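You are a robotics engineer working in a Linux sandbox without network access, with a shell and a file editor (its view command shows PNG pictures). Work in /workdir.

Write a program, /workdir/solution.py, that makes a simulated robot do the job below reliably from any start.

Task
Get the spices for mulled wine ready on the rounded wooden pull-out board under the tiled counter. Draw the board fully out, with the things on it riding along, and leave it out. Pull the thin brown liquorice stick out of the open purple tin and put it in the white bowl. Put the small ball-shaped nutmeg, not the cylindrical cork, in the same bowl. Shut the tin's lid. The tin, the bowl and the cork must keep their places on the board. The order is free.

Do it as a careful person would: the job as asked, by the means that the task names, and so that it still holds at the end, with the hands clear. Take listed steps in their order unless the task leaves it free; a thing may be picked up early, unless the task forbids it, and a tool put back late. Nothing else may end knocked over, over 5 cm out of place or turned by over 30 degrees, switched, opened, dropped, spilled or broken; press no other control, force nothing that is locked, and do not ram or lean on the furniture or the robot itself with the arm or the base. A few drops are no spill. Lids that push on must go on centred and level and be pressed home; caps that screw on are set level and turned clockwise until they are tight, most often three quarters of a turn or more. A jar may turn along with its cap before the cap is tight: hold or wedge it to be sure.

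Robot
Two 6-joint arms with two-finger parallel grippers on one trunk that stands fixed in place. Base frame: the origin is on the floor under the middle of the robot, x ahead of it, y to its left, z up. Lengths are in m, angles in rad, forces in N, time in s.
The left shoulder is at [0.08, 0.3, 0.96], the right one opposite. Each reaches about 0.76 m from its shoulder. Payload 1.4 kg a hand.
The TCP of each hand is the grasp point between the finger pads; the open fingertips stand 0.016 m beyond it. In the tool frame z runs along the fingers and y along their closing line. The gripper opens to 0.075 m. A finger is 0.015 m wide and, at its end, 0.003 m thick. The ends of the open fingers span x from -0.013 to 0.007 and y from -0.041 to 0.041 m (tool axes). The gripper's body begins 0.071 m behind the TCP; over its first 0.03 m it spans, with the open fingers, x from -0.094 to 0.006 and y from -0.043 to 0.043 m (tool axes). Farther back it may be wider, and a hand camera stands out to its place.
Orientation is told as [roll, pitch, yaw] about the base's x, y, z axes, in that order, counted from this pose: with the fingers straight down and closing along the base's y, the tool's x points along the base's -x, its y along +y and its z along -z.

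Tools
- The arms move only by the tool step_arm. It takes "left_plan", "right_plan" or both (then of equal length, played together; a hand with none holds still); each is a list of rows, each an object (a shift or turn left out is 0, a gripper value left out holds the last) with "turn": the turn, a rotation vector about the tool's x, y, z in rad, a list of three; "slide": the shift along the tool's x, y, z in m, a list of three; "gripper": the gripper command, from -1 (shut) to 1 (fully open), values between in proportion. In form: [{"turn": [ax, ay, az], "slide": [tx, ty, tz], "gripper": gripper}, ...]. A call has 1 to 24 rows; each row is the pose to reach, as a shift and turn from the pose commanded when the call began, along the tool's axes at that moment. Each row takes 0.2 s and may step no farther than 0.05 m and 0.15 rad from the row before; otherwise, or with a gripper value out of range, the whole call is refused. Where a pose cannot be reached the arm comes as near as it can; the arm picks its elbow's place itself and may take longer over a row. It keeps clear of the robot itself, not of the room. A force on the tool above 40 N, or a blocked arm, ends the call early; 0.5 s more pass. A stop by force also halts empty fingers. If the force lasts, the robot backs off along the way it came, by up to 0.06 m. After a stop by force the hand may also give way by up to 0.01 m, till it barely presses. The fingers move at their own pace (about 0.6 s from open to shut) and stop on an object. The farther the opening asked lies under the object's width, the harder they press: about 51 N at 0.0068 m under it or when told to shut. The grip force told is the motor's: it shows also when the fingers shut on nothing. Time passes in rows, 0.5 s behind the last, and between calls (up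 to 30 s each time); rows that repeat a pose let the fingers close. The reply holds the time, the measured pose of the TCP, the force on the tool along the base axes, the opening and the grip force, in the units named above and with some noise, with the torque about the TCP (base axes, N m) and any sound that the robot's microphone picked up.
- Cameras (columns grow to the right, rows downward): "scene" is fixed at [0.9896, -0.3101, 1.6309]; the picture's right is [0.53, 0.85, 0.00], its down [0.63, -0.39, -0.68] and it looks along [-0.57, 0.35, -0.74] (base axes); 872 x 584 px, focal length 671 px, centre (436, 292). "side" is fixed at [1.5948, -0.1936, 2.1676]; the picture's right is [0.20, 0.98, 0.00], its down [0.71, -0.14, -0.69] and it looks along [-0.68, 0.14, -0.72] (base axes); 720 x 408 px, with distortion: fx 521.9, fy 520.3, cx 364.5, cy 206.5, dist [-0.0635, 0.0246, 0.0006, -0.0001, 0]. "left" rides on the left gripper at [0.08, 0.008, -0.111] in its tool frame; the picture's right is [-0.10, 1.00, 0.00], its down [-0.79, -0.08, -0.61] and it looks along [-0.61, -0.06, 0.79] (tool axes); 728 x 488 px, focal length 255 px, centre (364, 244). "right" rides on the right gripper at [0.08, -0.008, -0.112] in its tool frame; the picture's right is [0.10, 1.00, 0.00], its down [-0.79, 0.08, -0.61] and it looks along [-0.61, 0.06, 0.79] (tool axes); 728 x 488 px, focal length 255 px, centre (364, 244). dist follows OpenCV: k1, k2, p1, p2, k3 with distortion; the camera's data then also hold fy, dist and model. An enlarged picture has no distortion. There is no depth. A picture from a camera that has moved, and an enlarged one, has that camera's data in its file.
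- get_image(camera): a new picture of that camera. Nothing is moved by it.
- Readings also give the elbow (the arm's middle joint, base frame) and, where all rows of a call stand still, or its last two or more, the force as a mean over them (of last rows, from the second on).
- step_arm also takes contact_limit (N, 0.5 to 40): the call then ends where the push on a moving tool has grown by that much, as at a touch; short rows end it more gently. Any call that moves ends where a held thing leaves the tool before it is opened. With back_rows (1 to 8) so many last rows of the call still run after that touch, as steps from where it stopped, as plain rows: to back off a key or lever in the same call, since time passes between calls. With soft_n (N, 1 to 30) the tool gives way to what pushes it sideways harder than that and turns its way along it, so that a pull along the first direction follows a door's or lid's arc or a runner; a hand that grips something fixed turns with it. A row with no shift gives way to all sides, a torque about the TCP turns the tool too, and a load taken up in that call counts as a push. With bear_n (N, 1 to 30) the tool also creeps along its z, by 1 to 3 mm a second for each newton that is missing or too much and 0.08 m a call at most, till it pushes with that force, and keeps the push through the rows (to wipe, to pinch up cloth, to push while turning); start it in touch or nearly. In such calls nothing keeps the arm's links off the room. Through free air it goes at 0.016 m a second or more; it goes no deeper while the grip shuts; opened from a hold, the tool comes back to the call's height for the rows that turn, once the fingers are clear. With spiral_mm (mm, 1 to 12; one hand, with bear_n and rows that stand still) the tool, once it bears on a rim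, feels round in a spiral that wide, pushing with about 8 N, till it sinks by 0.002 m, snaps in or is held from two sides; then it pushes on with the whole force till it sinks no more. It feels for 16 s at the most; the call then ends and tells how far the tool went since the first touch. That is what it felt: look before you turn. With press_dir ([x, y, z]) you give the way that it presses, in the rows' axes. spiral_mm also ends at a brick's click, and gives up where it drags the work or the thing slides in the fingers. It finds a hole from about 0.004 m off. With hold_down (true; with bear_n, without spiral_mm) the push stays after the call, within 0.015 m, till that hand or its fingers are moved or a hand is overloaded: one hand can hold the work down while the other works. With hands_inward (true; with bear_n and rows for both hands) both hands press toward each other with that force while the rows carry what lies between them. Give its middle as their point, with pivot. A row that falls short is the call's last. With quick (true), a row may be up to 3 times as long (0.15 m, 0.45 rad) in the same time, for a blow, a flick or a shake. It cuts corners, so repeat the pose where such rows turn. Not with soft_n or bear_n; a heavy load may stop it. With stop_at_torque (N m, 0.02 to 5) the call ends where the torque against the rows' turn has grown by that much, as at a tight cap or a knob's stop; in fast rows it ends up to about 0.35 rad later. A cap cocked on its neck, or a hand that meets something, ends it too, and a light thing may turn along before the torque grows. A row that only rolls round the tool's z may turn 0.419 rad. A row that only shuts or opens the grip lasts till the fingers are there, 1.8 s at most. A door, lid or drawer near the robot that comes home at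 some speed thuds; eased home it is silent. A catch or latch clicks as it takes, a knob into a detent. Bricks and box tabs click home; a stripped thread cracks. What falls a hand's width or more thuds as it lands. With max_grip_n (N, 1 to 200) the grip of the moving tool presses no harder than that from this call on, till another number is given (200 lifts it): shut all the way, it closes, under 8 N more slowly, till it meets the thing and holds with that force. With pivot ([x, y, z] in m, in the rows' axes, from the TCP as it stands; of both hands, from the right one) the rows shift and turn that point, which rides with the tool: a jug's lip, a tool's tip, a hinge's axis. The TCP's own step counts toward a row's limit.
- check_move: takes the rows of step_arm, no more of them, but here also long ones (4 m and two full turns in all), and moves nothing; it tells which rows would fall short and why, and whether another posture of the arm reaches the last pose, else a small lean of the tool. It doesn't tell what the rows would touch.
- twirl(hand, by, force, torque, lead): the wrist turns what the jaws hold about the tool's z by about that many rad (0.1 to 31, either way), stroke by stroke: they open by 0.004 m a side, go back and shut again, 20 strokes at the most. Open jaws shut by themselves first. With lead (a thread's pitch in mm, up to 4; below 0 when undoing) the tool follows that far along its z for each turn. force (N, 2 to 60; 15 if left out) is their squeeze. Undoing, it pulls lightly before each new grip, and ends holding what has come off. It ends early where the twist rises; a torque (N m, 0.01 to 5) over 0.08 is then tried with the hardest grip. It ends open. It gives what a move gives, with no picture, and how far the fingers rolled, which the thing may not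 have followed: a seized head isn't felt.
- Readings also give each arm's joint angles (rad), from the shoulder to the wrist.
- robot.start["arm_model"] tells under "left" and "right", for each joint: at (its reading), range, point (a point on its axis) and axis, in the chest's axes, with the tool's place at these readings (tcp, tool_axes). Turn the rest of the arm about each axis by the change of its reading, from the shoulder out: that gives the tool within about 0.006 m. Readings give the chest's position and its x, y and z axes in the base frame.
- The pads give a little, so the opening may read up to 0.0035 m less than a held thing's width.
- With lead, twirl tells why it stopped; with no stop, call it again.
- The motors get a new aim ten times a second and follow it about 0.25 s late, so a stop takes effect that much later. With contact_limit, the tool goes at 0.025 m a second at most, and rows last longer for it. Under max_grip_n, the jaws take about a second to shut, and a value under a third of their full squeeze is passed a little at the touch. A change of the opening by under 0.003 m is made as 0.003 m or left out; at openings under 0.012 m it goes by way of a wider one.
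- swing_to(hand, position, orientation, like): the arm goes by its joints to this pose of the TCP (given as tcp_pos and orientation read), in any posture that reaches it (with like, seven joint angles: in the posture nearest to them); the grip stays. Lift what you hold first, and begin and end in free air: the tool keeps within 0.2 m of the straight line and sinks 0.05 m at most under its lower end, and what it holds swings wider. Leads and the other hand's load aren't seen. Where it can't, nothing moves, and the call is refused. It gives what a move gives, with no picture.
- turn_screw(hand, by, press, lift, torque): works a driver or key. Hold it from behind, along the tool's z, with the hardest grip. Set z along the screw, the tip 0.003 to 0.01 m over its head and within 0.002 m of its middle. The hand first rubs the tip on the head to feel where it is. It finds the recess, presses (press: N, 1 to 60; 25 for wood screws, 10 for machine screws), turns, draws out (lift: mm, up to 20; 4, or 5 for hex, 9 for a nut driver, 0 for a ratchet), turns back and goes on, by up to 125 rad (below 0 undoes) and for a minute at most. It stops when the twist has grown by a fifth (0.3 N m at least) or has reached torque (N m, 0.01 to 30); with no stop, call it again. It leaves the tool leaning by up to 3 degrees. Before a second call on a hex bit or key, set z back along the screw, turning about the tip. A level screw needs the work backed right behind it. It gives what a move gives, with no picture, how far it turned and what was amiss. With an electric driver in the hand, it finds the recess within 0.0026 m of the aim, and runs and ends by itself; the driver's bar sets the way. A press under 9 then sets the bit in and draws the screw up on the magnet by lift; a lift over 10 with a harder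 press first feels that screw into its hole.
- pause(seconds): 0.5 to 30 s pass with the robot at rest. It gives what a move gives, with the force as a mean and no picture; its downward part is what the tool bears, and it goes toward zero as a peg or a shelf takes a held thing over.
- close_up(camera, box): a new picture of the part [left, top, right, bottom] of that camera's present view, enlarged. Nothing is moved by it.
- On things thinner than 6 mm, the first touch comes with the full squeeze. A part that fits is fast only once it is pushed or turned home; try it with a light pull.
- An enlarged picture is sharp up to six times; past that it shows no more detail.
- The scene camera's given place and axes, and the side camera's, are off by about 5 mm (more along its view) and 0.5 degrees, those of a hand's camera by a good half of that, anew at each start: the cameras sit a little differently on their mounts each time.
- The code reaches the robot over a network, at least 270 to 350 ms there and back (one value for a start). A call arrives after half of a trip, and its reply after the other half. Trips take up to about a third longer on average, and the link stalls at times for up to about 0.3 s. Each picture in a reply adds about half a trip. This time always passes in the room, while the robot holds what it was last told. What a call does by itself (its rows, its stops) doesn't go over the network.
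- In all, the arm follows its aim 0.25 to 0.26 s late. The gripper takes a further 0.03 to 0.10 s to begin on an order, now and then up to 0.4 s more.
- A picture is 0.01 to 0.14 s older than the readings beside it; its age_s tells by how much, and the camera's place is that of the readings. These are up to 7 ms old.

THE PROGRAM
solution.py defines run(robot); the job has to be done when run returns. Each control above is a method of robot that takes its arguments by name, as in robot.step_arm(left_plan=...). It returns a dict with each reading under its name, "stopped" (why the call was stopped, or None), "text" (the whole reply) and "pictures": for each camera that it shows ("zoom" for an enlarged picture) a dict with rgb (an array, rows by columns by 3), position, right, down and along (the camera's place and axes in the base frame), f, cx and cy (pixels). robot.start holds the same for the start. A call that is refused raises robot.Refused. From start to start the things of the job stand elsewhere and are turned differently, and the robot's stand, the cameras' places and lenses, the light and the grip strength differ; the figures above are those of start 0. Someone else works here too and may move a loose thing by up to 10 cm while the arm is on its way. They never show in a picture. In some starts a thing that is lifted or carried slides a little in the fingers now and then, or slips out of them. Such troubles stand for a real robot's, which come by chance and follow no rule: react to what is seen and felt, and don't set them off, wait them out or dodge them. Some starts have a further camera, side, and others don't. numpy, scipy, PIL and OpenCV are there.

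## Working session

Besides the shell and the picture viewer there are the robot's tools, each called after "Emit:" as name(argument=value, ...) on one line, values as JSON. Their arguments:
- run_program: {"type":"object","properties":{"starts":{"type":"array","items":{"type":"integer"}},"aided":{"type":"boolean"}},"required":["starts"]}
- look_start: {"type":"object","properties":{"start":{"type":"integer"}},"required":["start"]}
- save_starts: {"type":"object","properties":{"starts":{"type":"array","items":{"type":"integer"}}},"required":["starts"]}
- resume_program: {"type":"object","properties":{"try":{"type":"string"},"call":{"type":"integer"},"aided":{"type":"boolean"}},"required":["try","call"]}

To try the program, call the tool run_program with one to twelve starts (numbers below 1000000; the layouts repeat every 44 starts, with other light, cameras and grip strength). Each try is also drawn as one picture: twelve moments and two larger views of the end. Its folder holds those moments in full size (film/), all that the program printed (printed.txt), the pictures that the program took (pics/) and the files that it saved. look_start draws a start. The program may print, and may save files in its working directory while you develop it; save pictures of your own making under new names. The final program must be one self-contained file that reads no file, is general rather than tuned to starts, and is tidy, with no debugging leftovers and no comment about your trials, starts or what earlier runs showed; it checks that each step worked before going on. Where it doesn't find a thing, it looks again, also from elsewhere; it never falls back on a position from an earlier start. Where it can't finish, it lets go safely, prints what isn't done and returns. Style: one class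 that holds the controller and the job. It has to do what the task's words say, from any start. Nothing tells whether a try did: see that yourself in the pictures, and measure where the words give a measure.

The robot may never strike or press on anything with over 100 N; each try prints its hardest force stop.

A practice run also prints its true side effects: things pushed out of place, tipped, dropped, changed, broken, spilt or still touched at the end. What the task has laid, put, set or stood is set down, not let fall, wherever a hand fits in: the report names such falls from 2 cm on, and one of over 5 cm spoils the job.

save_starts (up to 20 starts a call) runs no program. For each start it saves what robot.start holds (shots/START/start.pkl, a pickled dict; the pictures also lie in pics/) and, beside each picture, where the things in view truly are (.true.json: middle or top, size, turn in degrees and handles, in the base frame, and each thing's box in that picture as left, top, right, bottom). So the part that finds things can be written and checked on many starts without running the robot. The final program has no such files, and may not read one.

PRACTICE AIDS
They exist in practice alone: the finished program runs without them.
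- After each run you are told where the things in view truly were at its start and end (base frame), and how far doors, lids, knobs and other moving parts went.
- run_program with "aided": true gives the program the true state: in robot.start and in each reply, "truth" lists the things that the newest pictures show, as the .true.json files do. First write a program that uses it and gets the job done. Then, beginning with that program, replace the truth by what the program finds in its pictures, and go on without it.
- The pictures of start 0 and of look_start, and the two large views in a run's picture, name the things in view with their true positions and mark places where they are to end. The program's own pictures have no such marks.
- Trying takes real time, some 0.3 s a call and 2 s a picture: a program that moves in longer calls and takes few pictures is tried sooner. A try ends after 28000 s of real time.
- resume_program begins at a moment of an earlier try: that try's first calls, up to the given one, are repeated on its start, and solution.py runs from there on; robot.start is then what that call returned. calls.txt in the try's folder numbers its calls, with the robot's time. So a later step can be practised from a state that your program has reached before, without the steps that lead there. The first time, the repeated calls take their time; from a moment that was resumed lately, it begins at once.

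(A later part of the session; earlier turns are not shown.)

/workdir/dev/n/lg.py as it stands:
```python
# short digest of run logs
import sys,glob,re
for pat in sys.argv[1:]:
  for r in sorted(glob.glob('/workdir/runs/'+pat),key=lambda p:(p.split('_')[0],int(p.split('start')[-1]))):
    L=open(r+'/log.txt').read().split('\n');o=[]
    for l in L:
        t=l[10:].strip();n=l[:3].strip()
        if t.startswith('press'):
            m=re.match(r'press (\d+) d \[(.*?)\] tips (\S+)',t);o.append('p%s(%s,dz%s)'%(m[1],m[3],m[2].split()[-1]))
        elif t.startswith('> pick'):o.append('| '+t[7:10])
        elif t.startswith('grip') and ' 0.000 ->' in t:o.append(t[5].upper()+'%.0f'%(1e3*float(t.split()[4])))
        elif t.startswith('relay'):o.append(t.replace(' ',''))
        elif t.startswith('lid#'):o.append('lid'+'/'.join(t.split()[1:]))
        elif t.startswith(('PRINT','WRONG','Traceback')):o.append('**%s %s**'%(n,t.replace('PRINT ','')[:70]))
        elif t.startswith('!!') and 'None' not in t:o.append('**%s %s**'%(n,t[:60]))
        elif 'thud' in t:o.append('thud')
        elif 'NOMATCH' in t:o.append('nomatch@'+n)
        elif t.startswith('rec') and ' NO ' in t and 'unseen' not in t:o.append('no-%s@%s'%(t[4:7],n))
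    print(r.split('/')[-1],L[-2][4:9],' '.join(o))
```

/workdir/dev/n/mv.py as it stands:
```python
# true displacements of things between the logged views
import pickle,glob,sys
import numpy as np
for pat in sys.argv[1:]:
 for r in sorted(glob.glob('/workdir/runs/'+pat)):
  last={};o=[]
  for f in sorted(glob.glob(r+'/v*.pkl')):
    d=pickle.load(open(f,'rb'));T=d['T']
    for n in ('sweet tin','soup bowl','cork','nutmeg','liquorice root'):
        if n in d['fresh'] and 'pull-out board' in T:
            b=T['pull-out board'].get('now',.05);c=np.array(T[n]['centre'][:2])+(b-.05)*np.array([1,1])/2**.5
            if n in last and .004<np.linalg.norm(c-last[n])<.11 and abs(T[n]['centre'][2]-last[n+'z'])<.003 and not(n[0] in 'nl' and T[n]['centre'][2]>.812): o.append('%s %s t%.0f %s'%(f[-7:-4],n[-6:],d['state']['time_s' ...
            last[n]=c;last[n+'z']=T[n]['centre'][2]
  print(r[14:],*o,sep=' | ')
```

Emit:
run_program(starts=[55,61,62,75,115,51,63,64,65,68,70,74], aided=true)

```text
start 55: the program ran to its end; ended at 240 s after 136 calls; force stops 0; side effects: none; picture: runs/034_start55/film.png
truly, at the start (base frame, m): pull-out board middle [0.763, 0.179, 0.786], slid to 0.05 (shut 0.0, open 0.2); liquorice root middle [0.566, 0.091, 0.809], turned -45.0 degrees; soup bowl middle [0.605, -0.068, 0.83], turned -45.0 degrees; nutmeg middle [0.476, 0.043, 0.809], turned 128.0 degrees; sweet tin lid middle [0.515, 0.04, 0.918], turned to 110.0 degrees (shut 0.0, open 110.0); sweet tin middle [0.57, 0.095, 0.832], turned 135.0 degrees; cork middle [0.761, -0.068, 0.821], turned -45.0 degrees
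truly, at the end (base frame, m): pull-out board middle [0.657, 0.073, 0.786], slid to 0.1999 (shut 0.0, open 0.2); liquorice root middle [0.499, -0.182, 0.816], turned 28.0 degrees; soup bowl middle [0.503, -0.179, 0.83], turned -43.0 degrees; nutmeg middle [0.482, -0.164, 0.813], turned 132.0 degrees; sweet tin lid middle [0.466, -0.01, 0.868], turned to -0.0 degrees (shut 0.0, open 110.0); spark button middle [0.156, 0.841, 0.916], slid to -0.0 (shut 0.0, open 0.004)
truly, parts that move: pull-out board slides from 0 (shut) to 200 (open) mm: 50 at the start, 50 to 200 on the way, 199.9 at the end; sweet tin lid turns from 0 (shut) to 110 (open) degrees: 110 at the start, -0 to 110 on the way, -0 at the end; spark button slides from 0 (shut) to 4 (open) mm: -0 at the start, -0 to -0 on the way, -0 at the end
Done.

start 61: the program ran to its end; ended at 400 s after 225 calls; force stops 0; side effects: none; picture: runs/034_start61/film.png
truly, at the start (base frame, m): pull-out board middle [0.869, 0.215, 0.786], slid to 0.05 (shut 0.0, open 0.2); liquorice root middle [0.621, 0.126, 0.809], turned -45.0 degrees; soup bowl middle [0.66, -0.033, 0.83], turned -45.0 degrees; nutmeg middle [0.545, 0.065, 0.809], turned -45.0 degrees; sweet tin lid middle [0.569, 0.074, 0.918], turned to 110.0 degrees (shut 0.0, open 110.0); sweet tin middle [0.624, 0.129, 0.832], turned 135.0 degrees
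truly, at the end (base frame, m): pull-out board middle [0.763, 0.109, 0.786], slid to 0.1999 (shut 0.0, open 0.2); liquorice root middle [0.564, -0.142, 0.816], turned 41.0 degrees; soup bowl middle [0.554, -0.139, 0.83], turned -45.0 degrees; nutmeg middle [0.544, -0.135, 0.813], turned -59.0 degrees; sweet tin lid middle [0.521, 0.025, 0.868], turned to -0.0 degrees (shut 0.0, open 110.0)
truly, parts that move: pull-out board slides from 0 (shut) to 200 (open) mm: 50 at the start, 50 to 200 on the way, 199.9 at the end; sweet tin lid turns from 0 (shut) to 110 (open) degrees: 110 at the start, -0 to 110 on the way, -0 at the end; spark button slides from 0 (shut) to 4 (open) mm: -0 at the start, -0 to -0 on the way, -0 at the end
the right hand doesn't hold the stick
Done.

start 62: the program ran to its end; ended at 311 s after 188 calls; force stops 0; side effects: bowl was pushed out of place; picture: runs/034_start62/film.png
truly, at the start (base frame, m): pull-out board middle [0.905, 0.038, 0.786], slid to 0.05 (shut 0.0, open 0.2); liquorice root middle [0.712, 0.005, 0.809], turned -45.0 degrees; soup bowl middle [0.771, -0.221, 0.83], turned 158.0 degrees; nutmeg middle [0.642, -0.038, 0.809], turned -29.0 degrees; sweet tin lid middle [0.661, -0.046, 0.918], turned to 110.0 degrees (shut 0.0, open 110.0); spark button middle [0.297, 0.7, 0.916], slid to -0.0 (shut 0.0, open 0.004); sweet tin middle [0.716, 0.008, 0.832], turned 135.0 degrees; fridge door middle [0.339, 0.474, 0.481], turned to 0.0 degrees (shut 0.0, open 100.0)
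truly, at the end (base frame, m): pull-out board middle [0.799, -0.068, 0.786], slid to 0.1999 (shut 0.0, open 0.2); liquorice root middle [0.676, -0.253, 0.818], turned 33.0 degrees; soup bowl middle [0.675, -0.257, 0.83], turned 158.0 degrees; nutmeg middle [0.7, -0.262, 0.813], turned -75.0 degrees; sweet tin lid middle [0.608, -0.095, 0.868], turned to -0.0 degrees (shut 0.0, open 110.0); spark button middle [0.297, 0.7, 0.916], slid to -0.0 (shut 0.0, open 0.004); small burner knob middle [0.365, 0.768, 0.917], turned to 0.0 degrees (shut 0.0, open 160.0); big burner knob middle [0.414, 0.817, 0.917], turned to 0.0 degrees (shut 0.0, open 160.0)
truly, parts that move: pull-out board slides from 0 (shut) to 200 (open) mm: 50 at the start, 50 to 200 on the way, 199.9 at the end; sweet tin lid turns from 0 (shut) to 110 (open) degrees: 110 at the start, -0 to 110 on the way, -0 at the end; spark button slides from 0 (shut) to 4 (open) mm: -0 at the start, -0 to -0 on the way, -0 at the end; fridge door turns from 0 (shut) to 100 (open) degrees: 0 at the start, 0 to 0 on the way, 0 at the end; small burner knob turns from 0 (shut) to 160 (open) degrees: 0 at the start, 0 to 0 on the way, 0 at the end; big burner knob turns from 0 (shut) to 160 (open) degrees: 0 at the start, 0 to 0 on the way, 0 at the end
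Not done: hands clear, tin and bowl in place

start 75: the program ran to its end; ended at 308 s after 177 calls; force stops 0; side effects: none; picture: runs/034_start75/film.png
truly, at the start (base frame, m): pull-out board middle [0.905, 0.179, 0.786], slid to 0.05 (shut 0.0, open 0.2); liquorice root middle [0.741, 0.058, 0.809], turned -45.0 degrees; soup bowl middle [0.78, -0.101, 0.83], turned -45.0 degrees; nutmeg middle [0.564, 0.101, 0.809], turned -149.0 degrees; sweet tin lid middle [0.69, 0.007, 0.918], turned to 110.0 degrees (shut 0.0, open 110.0); sweet tin middle [0.745, 0.062, 0.832], turned 135.0 degrees
truly, at the end (base frame, m): pull-out board middle [0.799, 0.073, 0.786], slid to 0.1999 (shut 0.0, open 0.2); liquorice root middle [0.671, -0.204, 0.818], turned -20.0 degrees; soup bowl middle [0.674, -0.207, 0.83], turned -45.0 degrees; nutmeg middle [0.691, -0.192, 0.813], turned -165.0 degrees; sweet tin lid middle [0.633, -0.039, 0.868], turned to -0.0 degrees (shut 0.0, open 110.0); spark button middle [0.297, 0.841, 0.916], slid to -0.0 (shut 0.0, open 0.004)
truly, parts that move: pull-out board slides from 0 (shut) to 200 (open) mm: 50 at the start, 50 to 200 on the way, 199.9 at the end; sweet tin lid turns from 0 (shut) to 110 (open) degrees: 110 at the start, -0 to 110 on the way, -0 at the end; spark button slides from 0 (shut) to 4 (open) mm: -0 at the start, -0 to -0 on the way, -0 at the end
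Done.

start 115: the program ran to its end; ended at 248 s after 147 calls; force stops 0; side effects: none; picture: runs/034_start115/film.png
truly, at the start (base frame, m): pull-out board middle [0.869, 0.144, 0.786], slid to 0.05 (shut 0.0, open 0.2); liquorice root middle [0.712, 0.016, 0.809], turned -45.0 degrees; soup bowl middle [0.751, -0.143, 0.83], turned -45.0 degrees; nutmeg middle [0.583, 0.019, 0.809], turned 109.0 degrees; sweet tin lid middle [0.661, -0.035, 0.918], turned to 110.0 degrees (shut 0.0, open 110.0); sweet tin middle [0.716, 0.02, 0.832], turned 135.0 degrees
truly, at the end (base frame, m): pull-out board middle [0.763, 0.038, 0.786], slid to 0.2 (shut 0.0, open 0.2); liquorice root middle [0.648, -0.253, 0.818], turned 27.0 degrees; soup bowl middle [0.646, -0.254, 0.83], turned -44.0 degrees; nutmeg middle [0.636, -0.237, 0.813], turned 108.0 degrees; sweet tin lid middle [0.607, -0.087, 0.868], turned to -0.0 degrees (shut 0.0, open 110.0); spark button middle [0.262, 0.806, 0.916], slid to -0.0 (shut 0.0, open 0.004)
truly, parts that move: pull-out board slides from 0 (shut) to 200 (open) mm: 50 at the start, 50 to 200 on the way, 200 at the end; sweet tin lid turns from 0 (shut) to 110 (open) degrees: 110 at the start, -0 to 110 on the way, -0 at the end; spark button slides from 0 (shut) to 4 (open) mm: -0 at the start, -0 to -0 on the way, -0 at the end
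Done.

start 51: the program ran to its end; ended at 366 s after 205 calls; force stops 0; side effects: none; picture: runs/034_start51/film.png
truly, at the start (base frame, m): pull-out board middle [0.905, 0.179, 0.786], slid to 0.05 (shut 0.0, open 0.2); liquorice root middle [0.625, 0.174, 0.809], turned -45.0 degrees; soup bowl middle [0.732, -0.069, 0.83], turned 46.0 degrees; nutmeg middle [0.556, 0.094, 0.809], turned 109.0 degrees; sweet tin lid middle [0.574, 0.123, 0.918], turned to 110.0 degrees (shut 0.0, open 110.0); sweet tin middle [0.629, 0.177, 0.832], turned 135.0 degrees
truly, at the end (base frame, m): pull-out board middle [0.799, 0.073, 0.786], slid to 0.1999 (shut 0.0, open 0.2); liquorice root middle [0.629, -0.167, 0.818], turned 15.0 degrees; soup bowl middle [0.626, -0.175, 0.83], turned 46.0 degrees; nutmeg middle [0.645, -0.179, 0.813], turned 94.0 degrees; sweet tin lid middle [0.524, 0.072, 0.868], turned to -0.0 degrees (shut 0.0, open 110.0); spark button middle [0.297, 0.841, 0.916], slid to -0.0 (shut 0.0, open 0.004)
truly, parts that move: pull-out board slides from 0 (shut) to 200 (open) mm: 50 at the start, 50 to 200 on the way, 199.9 at the end; sweet tin lid turns from 0 (shut) to 110 (open) degrees: 110 at the start, -0 to 110 on the way, -0 at the end; spark button slides from 0 (shut) to 4 (open) mm: -0 at the start, -0 to -0 on the way, -0 at the end
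Done.

start 63: the program ran to its end; ended at 310 s after 172 calls; force stops 0; side effects: none; picture: runs/034_start63/film.png
truly, at the start (base frame, m): pull-out board middle [0.834, 0.179, 0.786], slid to 0.05 (shut 0.0, open 0.2); liquorice root middle [0.642, 0.086, 0.809], turned -45.0 degrees; soup bowl middle [0.681, -0.073, 0.83], turned -45.0 degrees; nutmeg middle [0.522, 0.126, 0.809], turned -26.0 degrees; sweet tin lid middle [0.591, 0.035, 0.918], turned to 110.0 degrees (shut 0.0, open 110.0); sweet tin middle [0.646, 0.09, 0.832], turned 135.0 degrees
truly, at the end (base frame, m): pull-out board middle [0.728, 0.073, 0.786], slid to 0.1999 (shut 0.0, open 0.2); liquorice root middle [0.575, -0.169, 0.818], turned -30.0 degrees; soup bowl middle [0.575, -0.179, 0.83], turned -45.0 degrees; nutmeg middle [0.571, -0.185, 0.813], turned -12.0 degrees; sweet tin lid middle [0.542, -0.015, 0.868], turned to -0.0 degrees (shut 0.0, open 110.0); spark button middle [0.226, 0.841, 0.916], slid to -0.0 (shut 0.0, open 0.004)
truly, parts that move: pull-out board slides from 0 (shut) to 200 (open) mm: 50 at the start, 50 to 200 on the way, 199.9 at the end; sweet tin lid turns from 0 (shut) to 110 (open) degrees: 110 at the start, -0 to 110 on the way, -0 at the end; spark button slides from 0 (shut) to 4 (open) mm: -0 at the start, -0 to -0 on the way, -0 at the end
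Done.

start 64: the program ran to its end; ended at 308 s after 177 calls; force stops 0; side effects: none; picture: runs/034_start64/film.png
truly, at the start (base frame, m): pull-out board middle [0.799, 0.215, 0.786], slid to 0.05 (shut 0.0, open 0.2); liquorice root middle [0.601, 0.177, 0.809], turned -45.0 degrees; soup bowl middle [0.699, -0.058, 0.83], turned 131.0 degrees; nutmeg middle [0.512, 0.099, 0.809], turned 54.0 degrees; sweet tin lid middle [0.55, 0.125, 0.918], turned to 110.0 degrees (shut 0.0, open 110.0); sweet tin middle [0.605, 0.18, 0.832], turned 135.0 degrees
truly, at the end (base frame, m): pull-out board middle [0.693, 0.109, 0.786], slid to 0.1999 (shut 0.0, open 0.2); liquorice root middle [0.595, -0.174, 0.817], turned -132.0 degrees; soup bowl middle [0.593, -0.164, 0.83], turned 131.0 degrees; nutmeg middle [0.585, -0.165, 0.813], turned 36.0 degrees; sweet tin lid middle [0.502, 0.076, 0.868], turned to -0.0 degrees (shut 0.0, open 110.0); sweet tin middle [0.501, 0.076, 0.832], turned 135.0 degrees
truly, parts that move: pull-out board slides from 0 (shut) to 200 (open) mm: 50 at the start, 50 to 200 on the way, 199.9 at the end; sweet tin lid turns from 0 (shut) to 110 (open) degrees: 110 at the start, -0 to 110 on the way, -0 at the end
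Done.

start 65: the program ran to its end; ended at 317 s after 184 calls; force stops 0; side effects: none; picture: runs/034_start65/film.png
truly, at the start (base frame, m): pull-out board middle [0.869, 0.215, 0.786], slid to 0.05 (shut 0.0, open 0.2); liquorice root middle [0.702, 0.097, 0.809], turned -45.0 degrees; soup bowl middle [0.741, -0.062, 0.83], turned -45.0 degrees; nutmeg middle [0.514, 0.123, 0.809], turned -117.0 degrees; sweet tin lid middle [0.651, 0.046, 0.918], turned to 110.0 degrees (shut 0.0, open 110.0); sweet tin middle [0.706, 0.1, 0.832], turned 135.0 degrees
truly, at the end (base frame, m): pull-out board middle [0.763, 0.109, 0.786], slid to 0.1999 (shut 0.0, open 0.2); liquorice root middle [0.634, -0.177, 0.818], turned -150.0 degrees; soup bowl middle [0.635, -0.168, 0.83], turned -45.0 degrees; nutmeg middle [0.645, -0.153, 0.813], turned -119.0 degrees; sweet tin lid middle [0.602, -0.006, 0.868], turned to -0.0 degrees (shut 0.0, open 110.0); spark button middle [0.262, 0.877, 0.916], slid to -0.0 (shut 0.0, open 0.004)
truly, parts that move: pull-out board slides from 0 (shut) to 200 (open) mm: 50 at the start, 50 to 200 on the way, 199.9 at the end; sweet tin lid turns from 0 (shut) to 110 (open) degrees: 110 at the start, -0 to 110 on the way, -0 at the end; spark button slides from 0 (shut) to 4 (open) mm: -0 at the start, -0 to -0 on the way, -0 at the end
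Done.

start 68: the program ran to its end; ended at 405 s after 223 calls; force stops 0; side effects: none; picture: runs/034_start68/film.png
truly, at the start (base frame, m): pull-out board middle [0.834, 0.179, 0.786], slid to 0.05 (shut 0.0, open 0.2); liquorice root middle [0.59, 0.139, 0.809], turned -45.0 degrees; soup bowl middle [0.658, -0.054, 0.83], turned 37.0 degrees; nutmeg middle [0.534, 0.082, 0.809], turned -97.0 degrees; sweet tin lid middle [0.538, 0.087, 0.918], turned to 110.0 degrees (shut 0.0, open 110.0); sweet tin middle [0.593, 0.142, 0.832], turned 135.0 degrees
truly, at the end (base frame, m): pull-out board middle [0.728, 0.073, 0.786], slid to 0.1999 (shut 0.0, open 0.2); liquorice root middle [0.546, -0.151, 0.819], turned -156.0 degrees; soup bowl middle [0.552, -0.16, 0.83], turned 37.0 degrees; nutmeg middle [0.555, -0.168, 0.813], turned -106.0 degrees; sweet tin lid middle [0.489, 0.038, 0.868], turned to -0.0 degrees (shut 0.0, open 110.0); spark button middle [0.226, 0.841, 0.916], slid to -0.0 (shut 0.0, open 0.004)
truly, parts that move: pull-out board slides from 0 (shut) to 200 (open) mm: 50 at the start, 50 to 200 on the way, 199.9 at the end; sweet tin lid turns from 0 (shut) to 110 (open) degrees: 110 at the start, -0 to 110 on the way, -0 at the end; spark button slides from 0 (shut) to 4 (open) mm: -0 at the start, -0 to -0 on the way, -0 at the end
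Done.

start 70: the program ran to its end; ended at 305 s after 178 calls; force stops 0; side effects: none; picture: runs/034_start70/film.png
truly, at the start (base frame, m): pull-out board middle [0.869, 0.215, 0.786], slid to 0.05 (shut 0.0, open 0.2); liquorice root middle [0.681, 0.118, 0.809], turned -45.0 degrees; soup bowl middle [0.72, -0.041, 0.83], turned -45.0 degrees; nutmeg middle [0.591, 0.064, 0.809], turned -132.0 degrees; sweet tin lid middle [0.63, 0.067, 0.918], turned to 110.0 degrees (shut 0.0, open 110.0); sweet tin middle [0.684, 0.122, 0.832], turned 135.0 degrees
truly, at the end (base frame, m): pull-out board middle [0.763, 0.109, 0.786], slid to 0.1999 (shut 0.0, open 0.2); liquorice root middle [0.611, -0.158, 0.817], turned -164.0 degrees; soup bowl middle [0.614, -0.147, 0.83], turned -45.0 degrees; nutmeg middle [0.623, -0.136, 0.813], turned -136.0 degrees; sweet tin lid middle [0.582, 0.017, 0.868], turned to -0.0 degrees (shut 0.0, open 110.0); spark button middle [0.262, 0.877, 0.916], slid to -0.0 (shut 0.0, open 0.004)
truly, parts that move: pull-out board slides from 0 (shut) to 200 (open) mm: 50 at the start, 50 to 200 on the way, 199.9 at the end; sweet tin lid turns from 0 (shut) to 110 (open) degrees: 110 at the start, -0 to 110 on the way, -0 at the end; spark button slides from 0 (shut) to 4 (open) mm: -0 at the start, -0 to -0 on the way, -0 at the end
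Done.

start 74: the program ran to its end; ended at 351 s after 200 calls; force stops 0; side effects: none; picture: runs/034_start74/film.png
truly, at the start (base frame, m): pull-out board middle [0.869, 0.215, 0.786], slid to 0.05 (shut 0.0, open 0.2); liquorice root middle [0.599, 0.2, 0.809], turned -45.0 degrees; soup bowl middle [0.669, 0.014, 0.83], turned -55.0 degrees; nutmeg middle [0.57, 0.089, 0.809], turned 72.0 degrees; sweet tin lid middle [0.548, 0.149, 0.918], turned to 110.0 degrees (shut 0.0, open 110.0); sweet tin middle [0.602, 0.204, 0.832], turned 135.0 degrees
truly, at the end (base frame, m): pull-out board middle [0.763, 0.109, 0.786], slid to 0.1999 (shut 0.0, open 0.2); liquorice root middle [0.567, -0.095, 0.816], turned -26.0 degrees; soup bowl middle [0.563, -0.092, 0.83], turned -55.0 degrees; nutmeg middle [0.573, -0.078, 0.813], turned 71.0 degrees; sweet tin lid middle [0.5, 0.098, 0.868], turned to -0.0 degrees (shut 0.0, open 110.0); sweet tin middle [0.499, 0.098, 0.832], turned 135.0 degrees
truly, parts that move: pull-out board slides from 0 (shut) to 200 (open) mm: 50 at the start, 50 to 200 on the way, 199.9 at the end; sweet tin lid turns from 0 (shut) to 110 (open) degrees: 110 at the start, -0 to 110 on the way, -0 at the end; spark button slides from 0 (shut) to 4 (open) mm: -0 at the start, -0 to -0 on the way, -0 at the end
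Done.
```

```bash
cd /workdir/dev/n; export OMP_NUM_THREADS=1 OPENBLAS_NUM_THREADS=1; python3 lg.py '034_*'; python3 mv.py '034_*'; sed -n 20,200p /workdir/runs/034_start62/log.txt | cut -c1-200
```

```text
034_start51 360.6 no-nut@5 no-nut@6 no-nut@14 R30 | sti p2(801.2,dz-6.8) L9 relay-4 lid110/110.0 R0 thud p3(873.5,dz-2.) lid0/-0.0 | nut p2(803.3,dz-1.6) R24 no-sti@133 | sti p2(797.7,dz-6.7) L9 relay9 | sti p2(806.6,dz-0.8) R9 lid0/-0.0 **205 Done.**
034_start55 234.4 **5 WRONG nutmeg** R30 | sti p2(803.0,dz-7.6) R9 lid110/110.0 R0 thud p3(870.1,dz-4.5) lid0/-0.0 | nut p2(797.5,dz-7.4) R24 lid0/-0.0 **136 Done.**
034_start61 395.3 R29 | sti p2(802.4,dz-7.3) L9 relay11 lid110/110.0 R0 thud p3(873.9,dz-1.1) lid0/-0.0 | nut p2(800.4,dz-7.9) R24 no-sti@132 | sti p2(798.4,dz-4.3) R0 **151 the right hand doesn't hold the stick** | sti nomatch@165 p2(797.2,dz-14.1) L9 relay5 | sti p2(799.5,dz-7.1) R9 lid0/-0.0 **225 Done.**
034_start62 304.3 no-nut@5 R30 | sti p2(802.0,dz-0.7) L9 relay13 lid110/110.0 R0 thud p3(872.1,dz-2.) lid0/-0.0 | nut p2(798.0,dz-9.5) R24 no-sti@142 no-sti@146 | sti p2(799.2,dz-3.) R9 lid0/-0.0 no-nut@183 **188 Not done: hands clear, tin and bowl in place**
034_start63 304.2 no-nut@5 R30 | sti p2(802.9,dz-3.6) L9 relay17 lid110/110.0 R0 thud p3(871.3,dz-2.1) lid0/-0.0 | nut p2(799.9,dz-5.3) R19 no-sti@129 | sti p2(801.1,dz-7.9) R9 lid0/-0.0 **172 Done.**
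034_start64 302.4 R35 | sti p2(801.1,dz-18.6) L9 relay17 lid110/110.0 R0 thud p3(869.2,dz-1.8) lid0/-0.0 | nut p2(795.8,dz-14.6) R20 no-sti@136 | sti p2(795.7,dz-10.1) R9 lid0/-0.0 **177 Done.**
034_start65 309.9 no-cor@14 R30 | sti p2(804.0,dz-3.7) L9 relay17 lid110/110.0 R0 thud p3(873.5,dz-0.9) lid0/-0.0 | nut p2(799.2,dz-6.6) R21 no-sti@140 | sti p2(799.1,dz-10.2) R9 lid0/-0.0 **184 Done.**
034_start68 399.0 no-nut@5 R28 no-sti@52 no-sti@53 no-sti@57 no-sti@60 no-sti@63 no-sti@69 no-sti@72 | sti p2(801.6,dz-11.1) L9 relay-1 lid110/110.0 R0 thud p3(871.5,dz-5.8) lid0/-0.0 | nut p2(798.8,dz-7.6) R20 no-sti@151 | sti p2(797.7,dz-7.8) L9 relay16 | sti p2(800.4,dz-7.1) R9 lid0/-0.0 **223 Done.**
034_start70 299.6 R34 | sti p2(803.7,dz-6.) L9 relay17 lid110/110.0 R0 thud p3(873.7,dz-1.2) lid0/-0.0 | nut p2(801.2,dz-15.1) R19 no-sti@133 no-sti@137 | sti p2(802.6,dz-0.9) R9 lid0/-0.0 **178 Done.**
034_start74 346.0 R30 | sti p2(799.9,dz-8.) L9 relay-2 lid110/109.8 R0 thud p3(874.7,dz0.2) lid0/-0.0 | nut p2(803.0,dz-0.6) R24 no-sti@126 | sti p2(797.9,dz-8.1) L9 relay9 | sti p2(802.5,dz-9.3) R9 lid0/-0.0 **200 Done.**
034_start75 300.9 R30 | sti p2(804.4,dz-2.7) L9 relay16 lid110/110.0 R0 thud p3(872.6,dz-1.8) lid0/-0.0 | nut p2(800.5,dz-5.7) R19 no-sti@130 | sti nomatch@144 p2(801.5,dz-2.5) R9 no-sti@167 lid0/-0.0 **177 Done.**
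034_start115 240.9 R30 | sti p2(802.3,dz-12.7) R9 lid110/110.0 R0 thud p3(868.0,dz-7.7) lid0/-0.0 | nut p2(795.0,dz-11.5) R24 no-nut@136 lid0/-0.0 **147 Done.**
034_start115 | 022 p bowl t232 [ 1. -5.]
034_start51
034_start55 | 021 p bowl t226 [ 4. -5.]
034_start61 | 028 e root t279 [76. 34.]
034_start62 | 007 p bowl t64 [10. 70.]
034_start63
034_start64
034_start65
034_start68
034_start70
034_start74
034_start75 | 012 et tin t120 [-6.  6.]
 51  71.6   bowlplan right 12
 51  71.6   plan left stick tin -12 tilt 48
 51  71.6   bowlplan left -inf
 55  81.5   look#9 left 114/115 OK d [0.3 0.1 0. ] [-0.4 -0.2  0.5] err [-0.1  0.   0.1 -0.5  0.2  0.5] [-1.5  0.5 -0.4]
 58  85.2   look#10 left 125/132 OK d [-1.2 -1.  -0.3] [-0.2 -0.1 -0. ] err [ 0.1  0.2  0.  -0.7  0.2  0.7] [-2.4  1.3 -0.2]
 59  87.1   grip left 0.026 -> 0.0262 F [ 3.4 -4.4  2. ]
 59  87.1   plan left stick tin -15 tilt 48
 61  93.2   travel left gap 24 (ends 61 24) miss [5.9 0.3 5. ]
 64  95.8   look#11 left 160/190 OK d [-0.5 -1.5 -2.3] [ 0.3 -0.3  0.4] err [ 0.4  0.3  0.2 -1.   1.   0.8] [-2.7  1.  -0.6]
 64  95.8     rec stick tin nears:0.16 err [ 5. -5.  0.] dyaw 0 
 73 110.6   press 2 d [11.6 -8.1 -0.7] tips 802.0 F [-0.8 -0.3  2.4]
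 74 112.4   grip left 0.000 -> 0.0092 F [0.7 0.3 2.9]
 74 112.4   grasp miss [-3.4  1.3  8.2] [-0.7 -5.   0.5]
 78 119.2  > put_down left
 78 119.2   bowlplan left -inf
 78 119.2   bowlplan right 8
 78 119.2   relay 13
 81 129.0   travel left gap 30 (ends 30 35) miss [-0.5 -0.8 12.8]
 83 130.2   look#12 scene 88/92 True dtin [-1.7  2.8] off [-1.5 -0.2]
 84 130.2   look#13 left 182/249 OK d [-1.2  0.4 -1.4] [-0.4  0.1  0.4] err [ 0.1  0.2  0.7 -1.3  0.7  1.2] [-4.4 -0.8 -0.2]
 87 135.9   grip left 0.023 -> 0.0231 F [-0.6 -0.3  1.9]
 88 137.9  > locate stick
 89 137.9   look#14 left 174/214 OK d [-1.1  0.1 -0.9] [-0.1  0.2  0.3] err [-0.   0.2  0.8 -1.1  0.6  1.5] [-5.1 -1.7  0.1]
 89 137.9     rec stick board nears:0.60 tin:0.00 bow:0.00 boa:0.60 err [-7. -2.  0.] dyaw 2 
 89 137.9  > shut_lid
 93 147.3   lid#15 110 110.0
 97 154.1   look#16 right 161/162 OK d [ 0.4 -0.2  1.1] [ 0.1 -0.2  0.1] err [ 0.7  0.2 -0.2  1.1  1.6 -2.4] [ 0.7 -1.1  0.4]
 98 156.0   grip right 0.000 -> 0.0000 F [-1.4 -1.1 -1.1]
103 169.2   !! right None ['heard: thud'] F [-5.1 -1.5  0.7]
104 172.0   press 3 d [10.1  5.3 -2. ] tips 872.1 F [0.2 0.5 4.3]
105 174.0  > shut_lid
109 182.1   lid#17 0 -0.0
109 182.1  > locate nutmeg
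110 182.1   look#18 scene 107/107 True dtin [1.1 1.2] off [-2.8  0.6]
110 182.1     rec nutmeg board nearn:0.60 nearc:0.00 tin:0.00 boa:0.60 nearc:0.00 err [ 1. -3.  1.] 
110 182.1  > pick nutmeg
110 182.1   plan right nutmeg board 11 tilt 28
110 182.1   bowlplan right 10
110 182.1   plan left nutmeg board 5 tilt 57
110 182.1   bowlplan left -inf
114 190.5   look#19 right 223/252 OK d [-0.4  1.1 -0.9] [-0.2  0.3 -0.2] err [ 0.8  0.3 -0.2  1.3  1.8 -2.2] [1.1 0.1 0.5]
115 192.3   grip right 0.046 -> 0.0462 F [-3.6 -1.  -1.5]
115 192.3   plan right nutmeg board 11 tilt 28
117 197.7   travel right gap 30 (ends 54 30) miss [ 2.6  0.1 13.4]
119 198.9   look#20 right 158/181 OK d [-0.4  0.4 -0.6] [-0.3 -0.1  0.5] err [ 1.   0.3 -0.2  1.4  2.  -2.7] [ 1.4 -0.3  0.4]
119 198.9     rec nutmeg board nearn:0.59 nearc:0.00 tin:0.02 boa:0.58 nearc:0.00 err [-4. -6.  1.] 
126 209.9   press 2 d [-0.2  2.  -9.5] tips 798.0 F [-0.7 -1.4  4.8]
127 211.9   grip right 0.000 -> 0.0239 F [-0.1 -0.1  5. ]
127 211.9   grasp miss [-2.5  1.6  2.6] [-0.1 -0.7  0.1]
129 215.4  > put_down right
129 215.4   bowlplan right 11
132 224.5   travel right gap 33 (ends 33 38) miss [5.9 0.5 4.9]
135 227.2   look#21 scene 39/60 True dtin [0.3 0.5] off [-2.5  1.1]
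136 227.2   look#22 right 208/237 OK d [2.8 1.2 0. ] [ 0.5 -0.3 -0.3] err [ 1.4  0.1  0.5  0.6  2.  -1.8] [ 3.6 -3.6  1.1]
139 233.4   grip right 0.038 -> 0.0378 F [-4.7 -0.1  0.5]
140 235.4  > locate nutmeg
141 235.4   look#23 right 241/297 OK d [ 0.2 -0.9 -0.7] [ 0.1 -0.   0.3] err [ 1.2  0.2  0.4  0.5  1.7 -2. ] [ 3.3 -3.9  1.2]
141 235.4     rec nutmeg bowl nearn:0.57 tin:0.00 bow:0.57 boa:0.25 err [-11.  -1.   5.] 
141 235.4  > locate stick
142 235.4   look#24 right 248/296 OK d [ 0.2  0.  -0. ] [0.1 0.  0.2] err [ 1.2  0.2  0.5  0.5  1.5 -2.2] [ 3.6 -4.   1.2]
142 235.4     rec stick NO nears:0.00  
146 244.7   look#25 scene 106/106 True dtin [-0.4 -0.6] off [-2.9  0.4]
146 244.7     rec stick NO nears:0.17  
147 244.7   look#26 side 103/122 True dtin [0. 0.] off [-2.9  0.4]
147 244.7     rec stick board nears:0.60 tin:0.01 bow:0.00 boa:0.60 err [-1.  4.  0.] dyaw 3 
147 244.7  > pick stick
147 244.7   plan right stick board 13 tilt 21
147 244.7   bowlplan right 2
147 244.7   plan left stick board 13 tilt 22
147 244.7   bowlplan left -inf
151 252.6   look#27 right 215/251 OK d [-0.5 -1.5  1.2] [-0.2 -0.  -0.4] err [ 1.4  0.3  0.1  0.8  2.  -1.8] [ 3.4 -5.7  1.4]
152 254.4   grip right 0.026 -> 0.0258 F [ 0.  -0.2  0.6]
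152 254.4   plan right stick board 13 tilt 21
154 258.4   look#28 right 132/141 OK d [-2.2  0.9 -1. ] [ 0.1  0.3 -0.2] err [ 1.6  0.6 -0.1  1.   1.9 -1.3] [ 2.8 -7.1  2. ]
154 258.4     rec stick board nears:0.60 tin:0.00 bow:0.00 boa:0.60 err [-4. -1.  0.] dyaw 2 
160 269.0   press 2 d [ 2.7  0.6 -3. ] tips 799.2 F [1.8 3.1 4.8]
161 270.8   grip right 0.000 -> 0.0090 F [-4.1 -1.4  2.9]
161 270.8   grasp miss [-2.2  1.1  2.2] [-0.3 -0.3  0.1]
163 274.2  > put_down right
163 274.2   bowlplan right 3
167 284.8   travel right gap 31 (ends 43 31) miss [4.4 1.6 3.8]
170 287.2   look#29 scene 61/61 True dtin [0.6 0.4] off [-3.3  0.8]
171 287.2   look#30 right 228/241 OK d [ 1.5 -0.3  0.4] [-0.1 -0.3  0.3] err [ 1.7  0.6 -0.1  0.7  1.9 -1.5] [ 2.9 -8.2  2.4]
175 295.1   grip right 0.023 -> 0.0231 F [-0.3 -0.7 -0.6]
176 296.9  > locate stick
177 296.9   look#31 right 226/234 OK d [ 0.7 -1.1 -0.3] [-0.  -0.1 -0.1] err [ 1.6  0.7 -0.1  0.5  1.9 -1.5] [ 3.  -8.5  2.4]
177 296.9     rec stick bowl nears:0.22 err [-3. -2.  5.] dyaw -0 
177 296.9  > draw_board
180 304.3   look#32 scene 79/79 True dtin [0.  0.2] off [-3.3  1. ]
180 304.3  > locate stick
181 304.3   look#33 scene 79/79 True dtin [ 0. -0.] off [-3.3  1. ]
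181 304.3     rec stick bowl nears:0.39 tin:0.00 bow:0.39 boa:0.14 err [ 6. -5.  5.] dyaw 3 
181 304.3  > shut_lid
182 304.3   lid#34 0 -0.0
182 304.3  > locate nutmeg
183 304.3   look#35 scene 79/79 True dtin [0.6 0.7] off [-3.3  0.9]
183 304.3     rec nutmeg NO nearn:0.12  
184 304.3   look#36 side 156/192 True dtin [0. 0.] off [-3.3  0.9]
184 304.3     rec nutmeg bowl nearn:0.15 err [-2.  2.  7.] 
184 304.3  > locate stick
185 304.3   look#37 scene 79/79 True dtin [-0.  0.] off [-3.3  1. ]
185 304.3     rec stick bowl nears:0.40 tin:0.00 bow:0.43 boa:0.13 err [ 6. -4.  5.] dyaw 4 
186 304.3  look#38 scene 79/79 True dtin [-0.  0.] off [-3.3  1. ]
187 304.3  look#39 scene 79/79 True dtin [ 0. -0.] off [-3.3  1. ]
188 304.3  look#40 scene 79/79 True dtin [ 0.1 -0.1] off [-3.3  0.9]
188 304.3  > let_go
188 304.3  PRINT Not done: hands clear, tin and bowl in place
188 304.3  cpu 40
```

View /workdir/runs/034_start62/film.png

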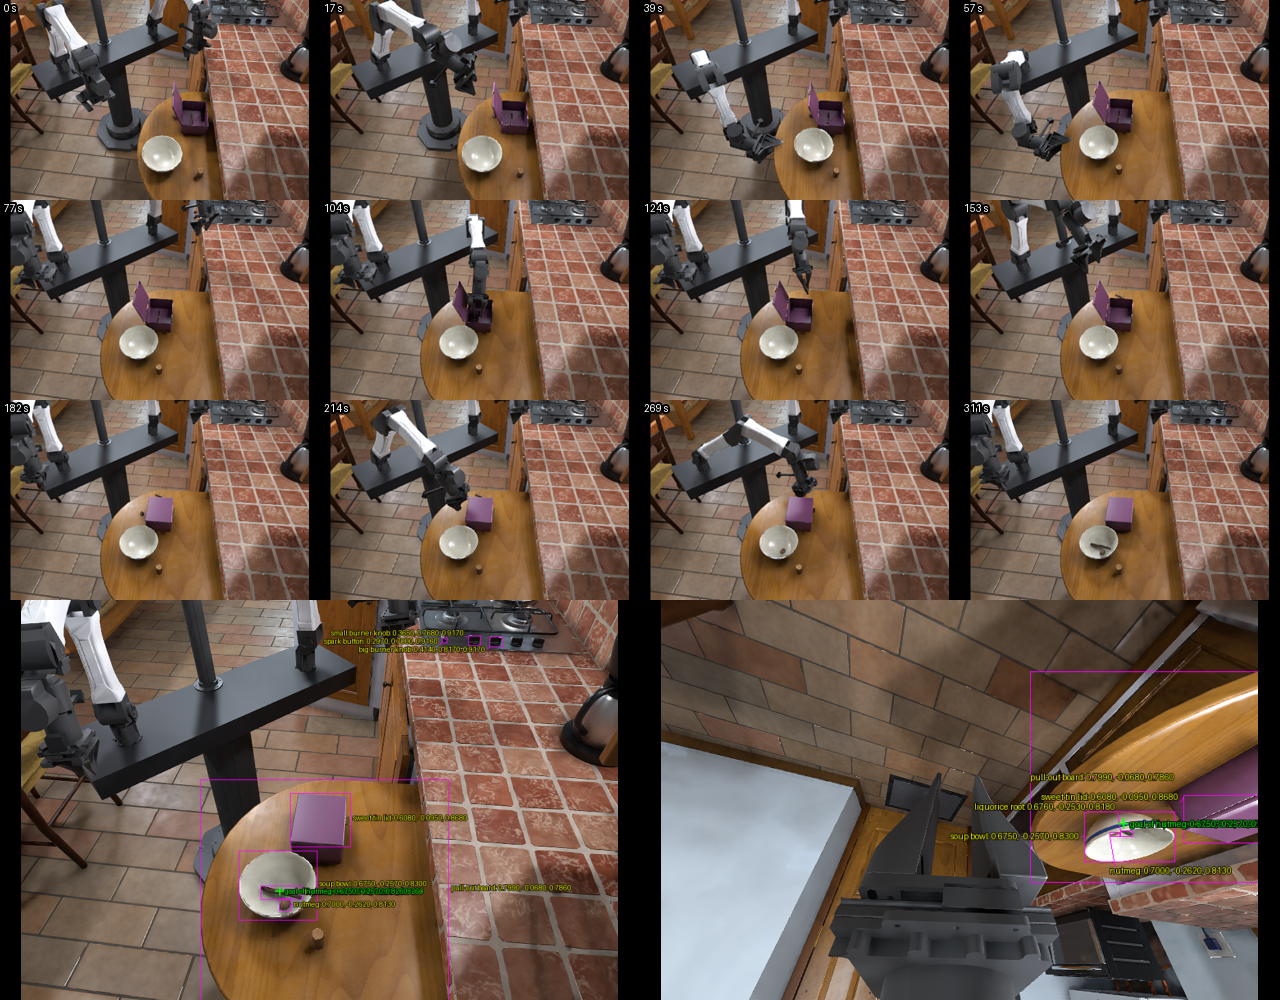

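```bash
cd /workdir/dev/n; export OMP_NUM_THREADS=1 OPENBLAS_NUM_THREADS=1; sed -n 1,19p /workdir/runs/034_start62/log.txt | cut -c1-200; sed -n 1,16p /workdir/runs/033_start62/log.txt | cut -c1-200; ls /workdir/runs/034_start62/ /workdir/runs/034_start62/film | head -70; sed -n 10,27p /workdir/runs/034_start62/calls.txt
```

```text
  4   4.8  look#2 scene 83/85 True dtin [-0.4  0.7] off [-2.7  1.7]
  4   4.8  > draw_board
  5   4.8   look#3 scene 118/118 True dtin [-0.5 -0.9] off [-3.2  0.8]
  5   4.8     rec cork board boa:0.42  (unseen)
  5   4.8     rec nutmeg NO tin:0.39 boa:0.38  
  6   4.8   look#4 side 143/152 True dtin [0. 0.] off [-3.2  0.8]
  6   4.8     rec nutmeg board tin:0.30 boa:0.55 nearc:0.22 err [-1.  6.  1.] 
 10  14.7   look#5 right 178/186 OK d [-3.3 -2.6 -3.3] [-2.9 -0.1  1.2] err [ 0.4  0.   0.1  1.   1.4 -2.5] [-0.7  0.6  0.2]
 12  17.1   look#6 right 168/175 OK d [ 1.1  0.9 -0.7] [-0.2  0.2 -0. ] err [ 0.6  0.1  0.   1.2  1.6 -2.4] [0.9 0.2 0.3]
 13  18.9   grip right 0.075 -> 0.0750 F [-1.3  0.2  0. ]
 24  35.6   grip right 0.000 -> 0.0298 F [-2.9 -0.4  1.2]
 43  58.6   pull (np.float64(0.15647344069230631), True) room 0.142 F [15.3 11.6 -1.5]
 45  62.1   grip right 0.075 -> 0.0750 F [-1.1  0.1  0.7]
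 47  64.1   ride#7 [-105.3 -107.1    0. ] [-106.6 -114.5    0. ] 0.2
 47  64.1  > locate stick
 51  71.6   look#8 scene 3/76 True dtin [-0.3 -0.7] off [-1.8 -1. ]
 51  71.6     rec stick tin tin:0.49 boa:0.14 err [-2.  1.  0.] dyaw -0 
 51  71.6  > pick stick
 51  71.6   plan right stick tin -27 tilt 39
  4   4.8  look#2 scene 83/85 True dtin [-0.4  0.7] off [-2.7  1.7]
  4   4.8  > draw_board
  5   4.8   look#3 scene 118/118 True dtin [-0.5 -0.9] off [-3.2  0.8]
  5   4.8     rec cork board boa:0.42  (unseen)
  5   4.8     rec nutmeg NO tin:0.39 boa:0.38  
  6   4.8   look#4 side 143/152 True dtin [0. 0.] off [-3.2  0.8]
  6   4.8     rec nutmeg board tin:0.30 boa:0.55 nearc:0.22 err [-1.  6.  1.] 
 10  15.0   look#5 right 175/187 OK d [-3.1 -3.6 -1.8] [-2.8  0.1  1.3] err [ 0.3 -0.1  0.   1.3  1.1 -2.5] [0.4 0.2 0.5]
 14  19.6   look#6 right 156/173 OK d [ 0.8  1.1 -0.7] [-0.2  0.5  0. ] err [ 0.6 -0.  -0.1  1.8  1.3 -2.3] [ 3.  -0.8  0.8]
 15  21.4   grip right 0.075 -> 0.0750 F [5.7 1.1 2.8]
 26  39.2   grip right 0.000 -> 0.0296 F [-3.1 -0.1  0.4]
 45  62.3   pull (np.float64(0.1572768123551776), True) room 0.142 F [14.2 12.5  0.5]
 47  65.3   grip right 0.075 -> 0.0748 F [ 0.4  1.1 -0.7]
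 49  67.4   ride#7 [-105.5 -107.     0. ] [-107.2 -115.1    0. ] 0.2
 49  67.4  > locate stick
 53  74.9   look#8 scene 114/114 True dtin [-0.6 -0.9] off [-2.3 -1.1]
/workdir/runs/034_start62/:
calls.txt
film
film.png
log.txt
path009.pkl
path011.pkl
path016.pkl
path050.pkl
path054.pkl
path056.pkl
path061.pkl
path081.pkl
path092.pkl
path095.pkl
path100.pkl
path108.pkl
path113.pkl
path117.pkl
path132.pkl
path145.pkl
path150.pkl
path153.pkl
path167.pkl
path179.pkl
pics
printed.txt
solution.py
v001.pkl
v002.pkl
v003.pkl
v004.pkl
v005.pkl
v006.pkl
v007.pkl
v008.pkl
v009.pkl
v010.pkl
v011.pkl
v012.pkl
v013.pkl
v014.pkl
v015.pkl
v016.pkl
v017.pkl
v018.pkl
v019.pkl
v020.pkl
v021.pkl
v022.pkl
v023.pkl
v024.pkl
v025.pkl
v026.pkl
v027.pkl
v028.pkl
v029.pkl
v030.pkl
v031.pkl
v032.pkl
v033.pkl
v034.pkl
v035.pkl
v036.pkl
v037.pkl
v038.pkl
v039.pkl
v040.pkl

/workdir/runs/034_start62/film:
10 15.0 s get_image
11 17.1 s step_arm
12 17.5 s get_image
13 18.9 s step_arm
14 22.5 s step_arm
15 24.5 s step_arm
16 26.5 s step_arm
17 27.5 s step_arm
18 28.6 s step_arm
19 29.8 s step_arm
20 30.8 s step_arm
21 32.1 s step_arm
22 33.1 s step_arm
23 34.1 s step_arm
24 35.6 s step_arm
25 36.8 s step_arm
26 38.0 s step_arm
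27 39.2 s step_arm
```

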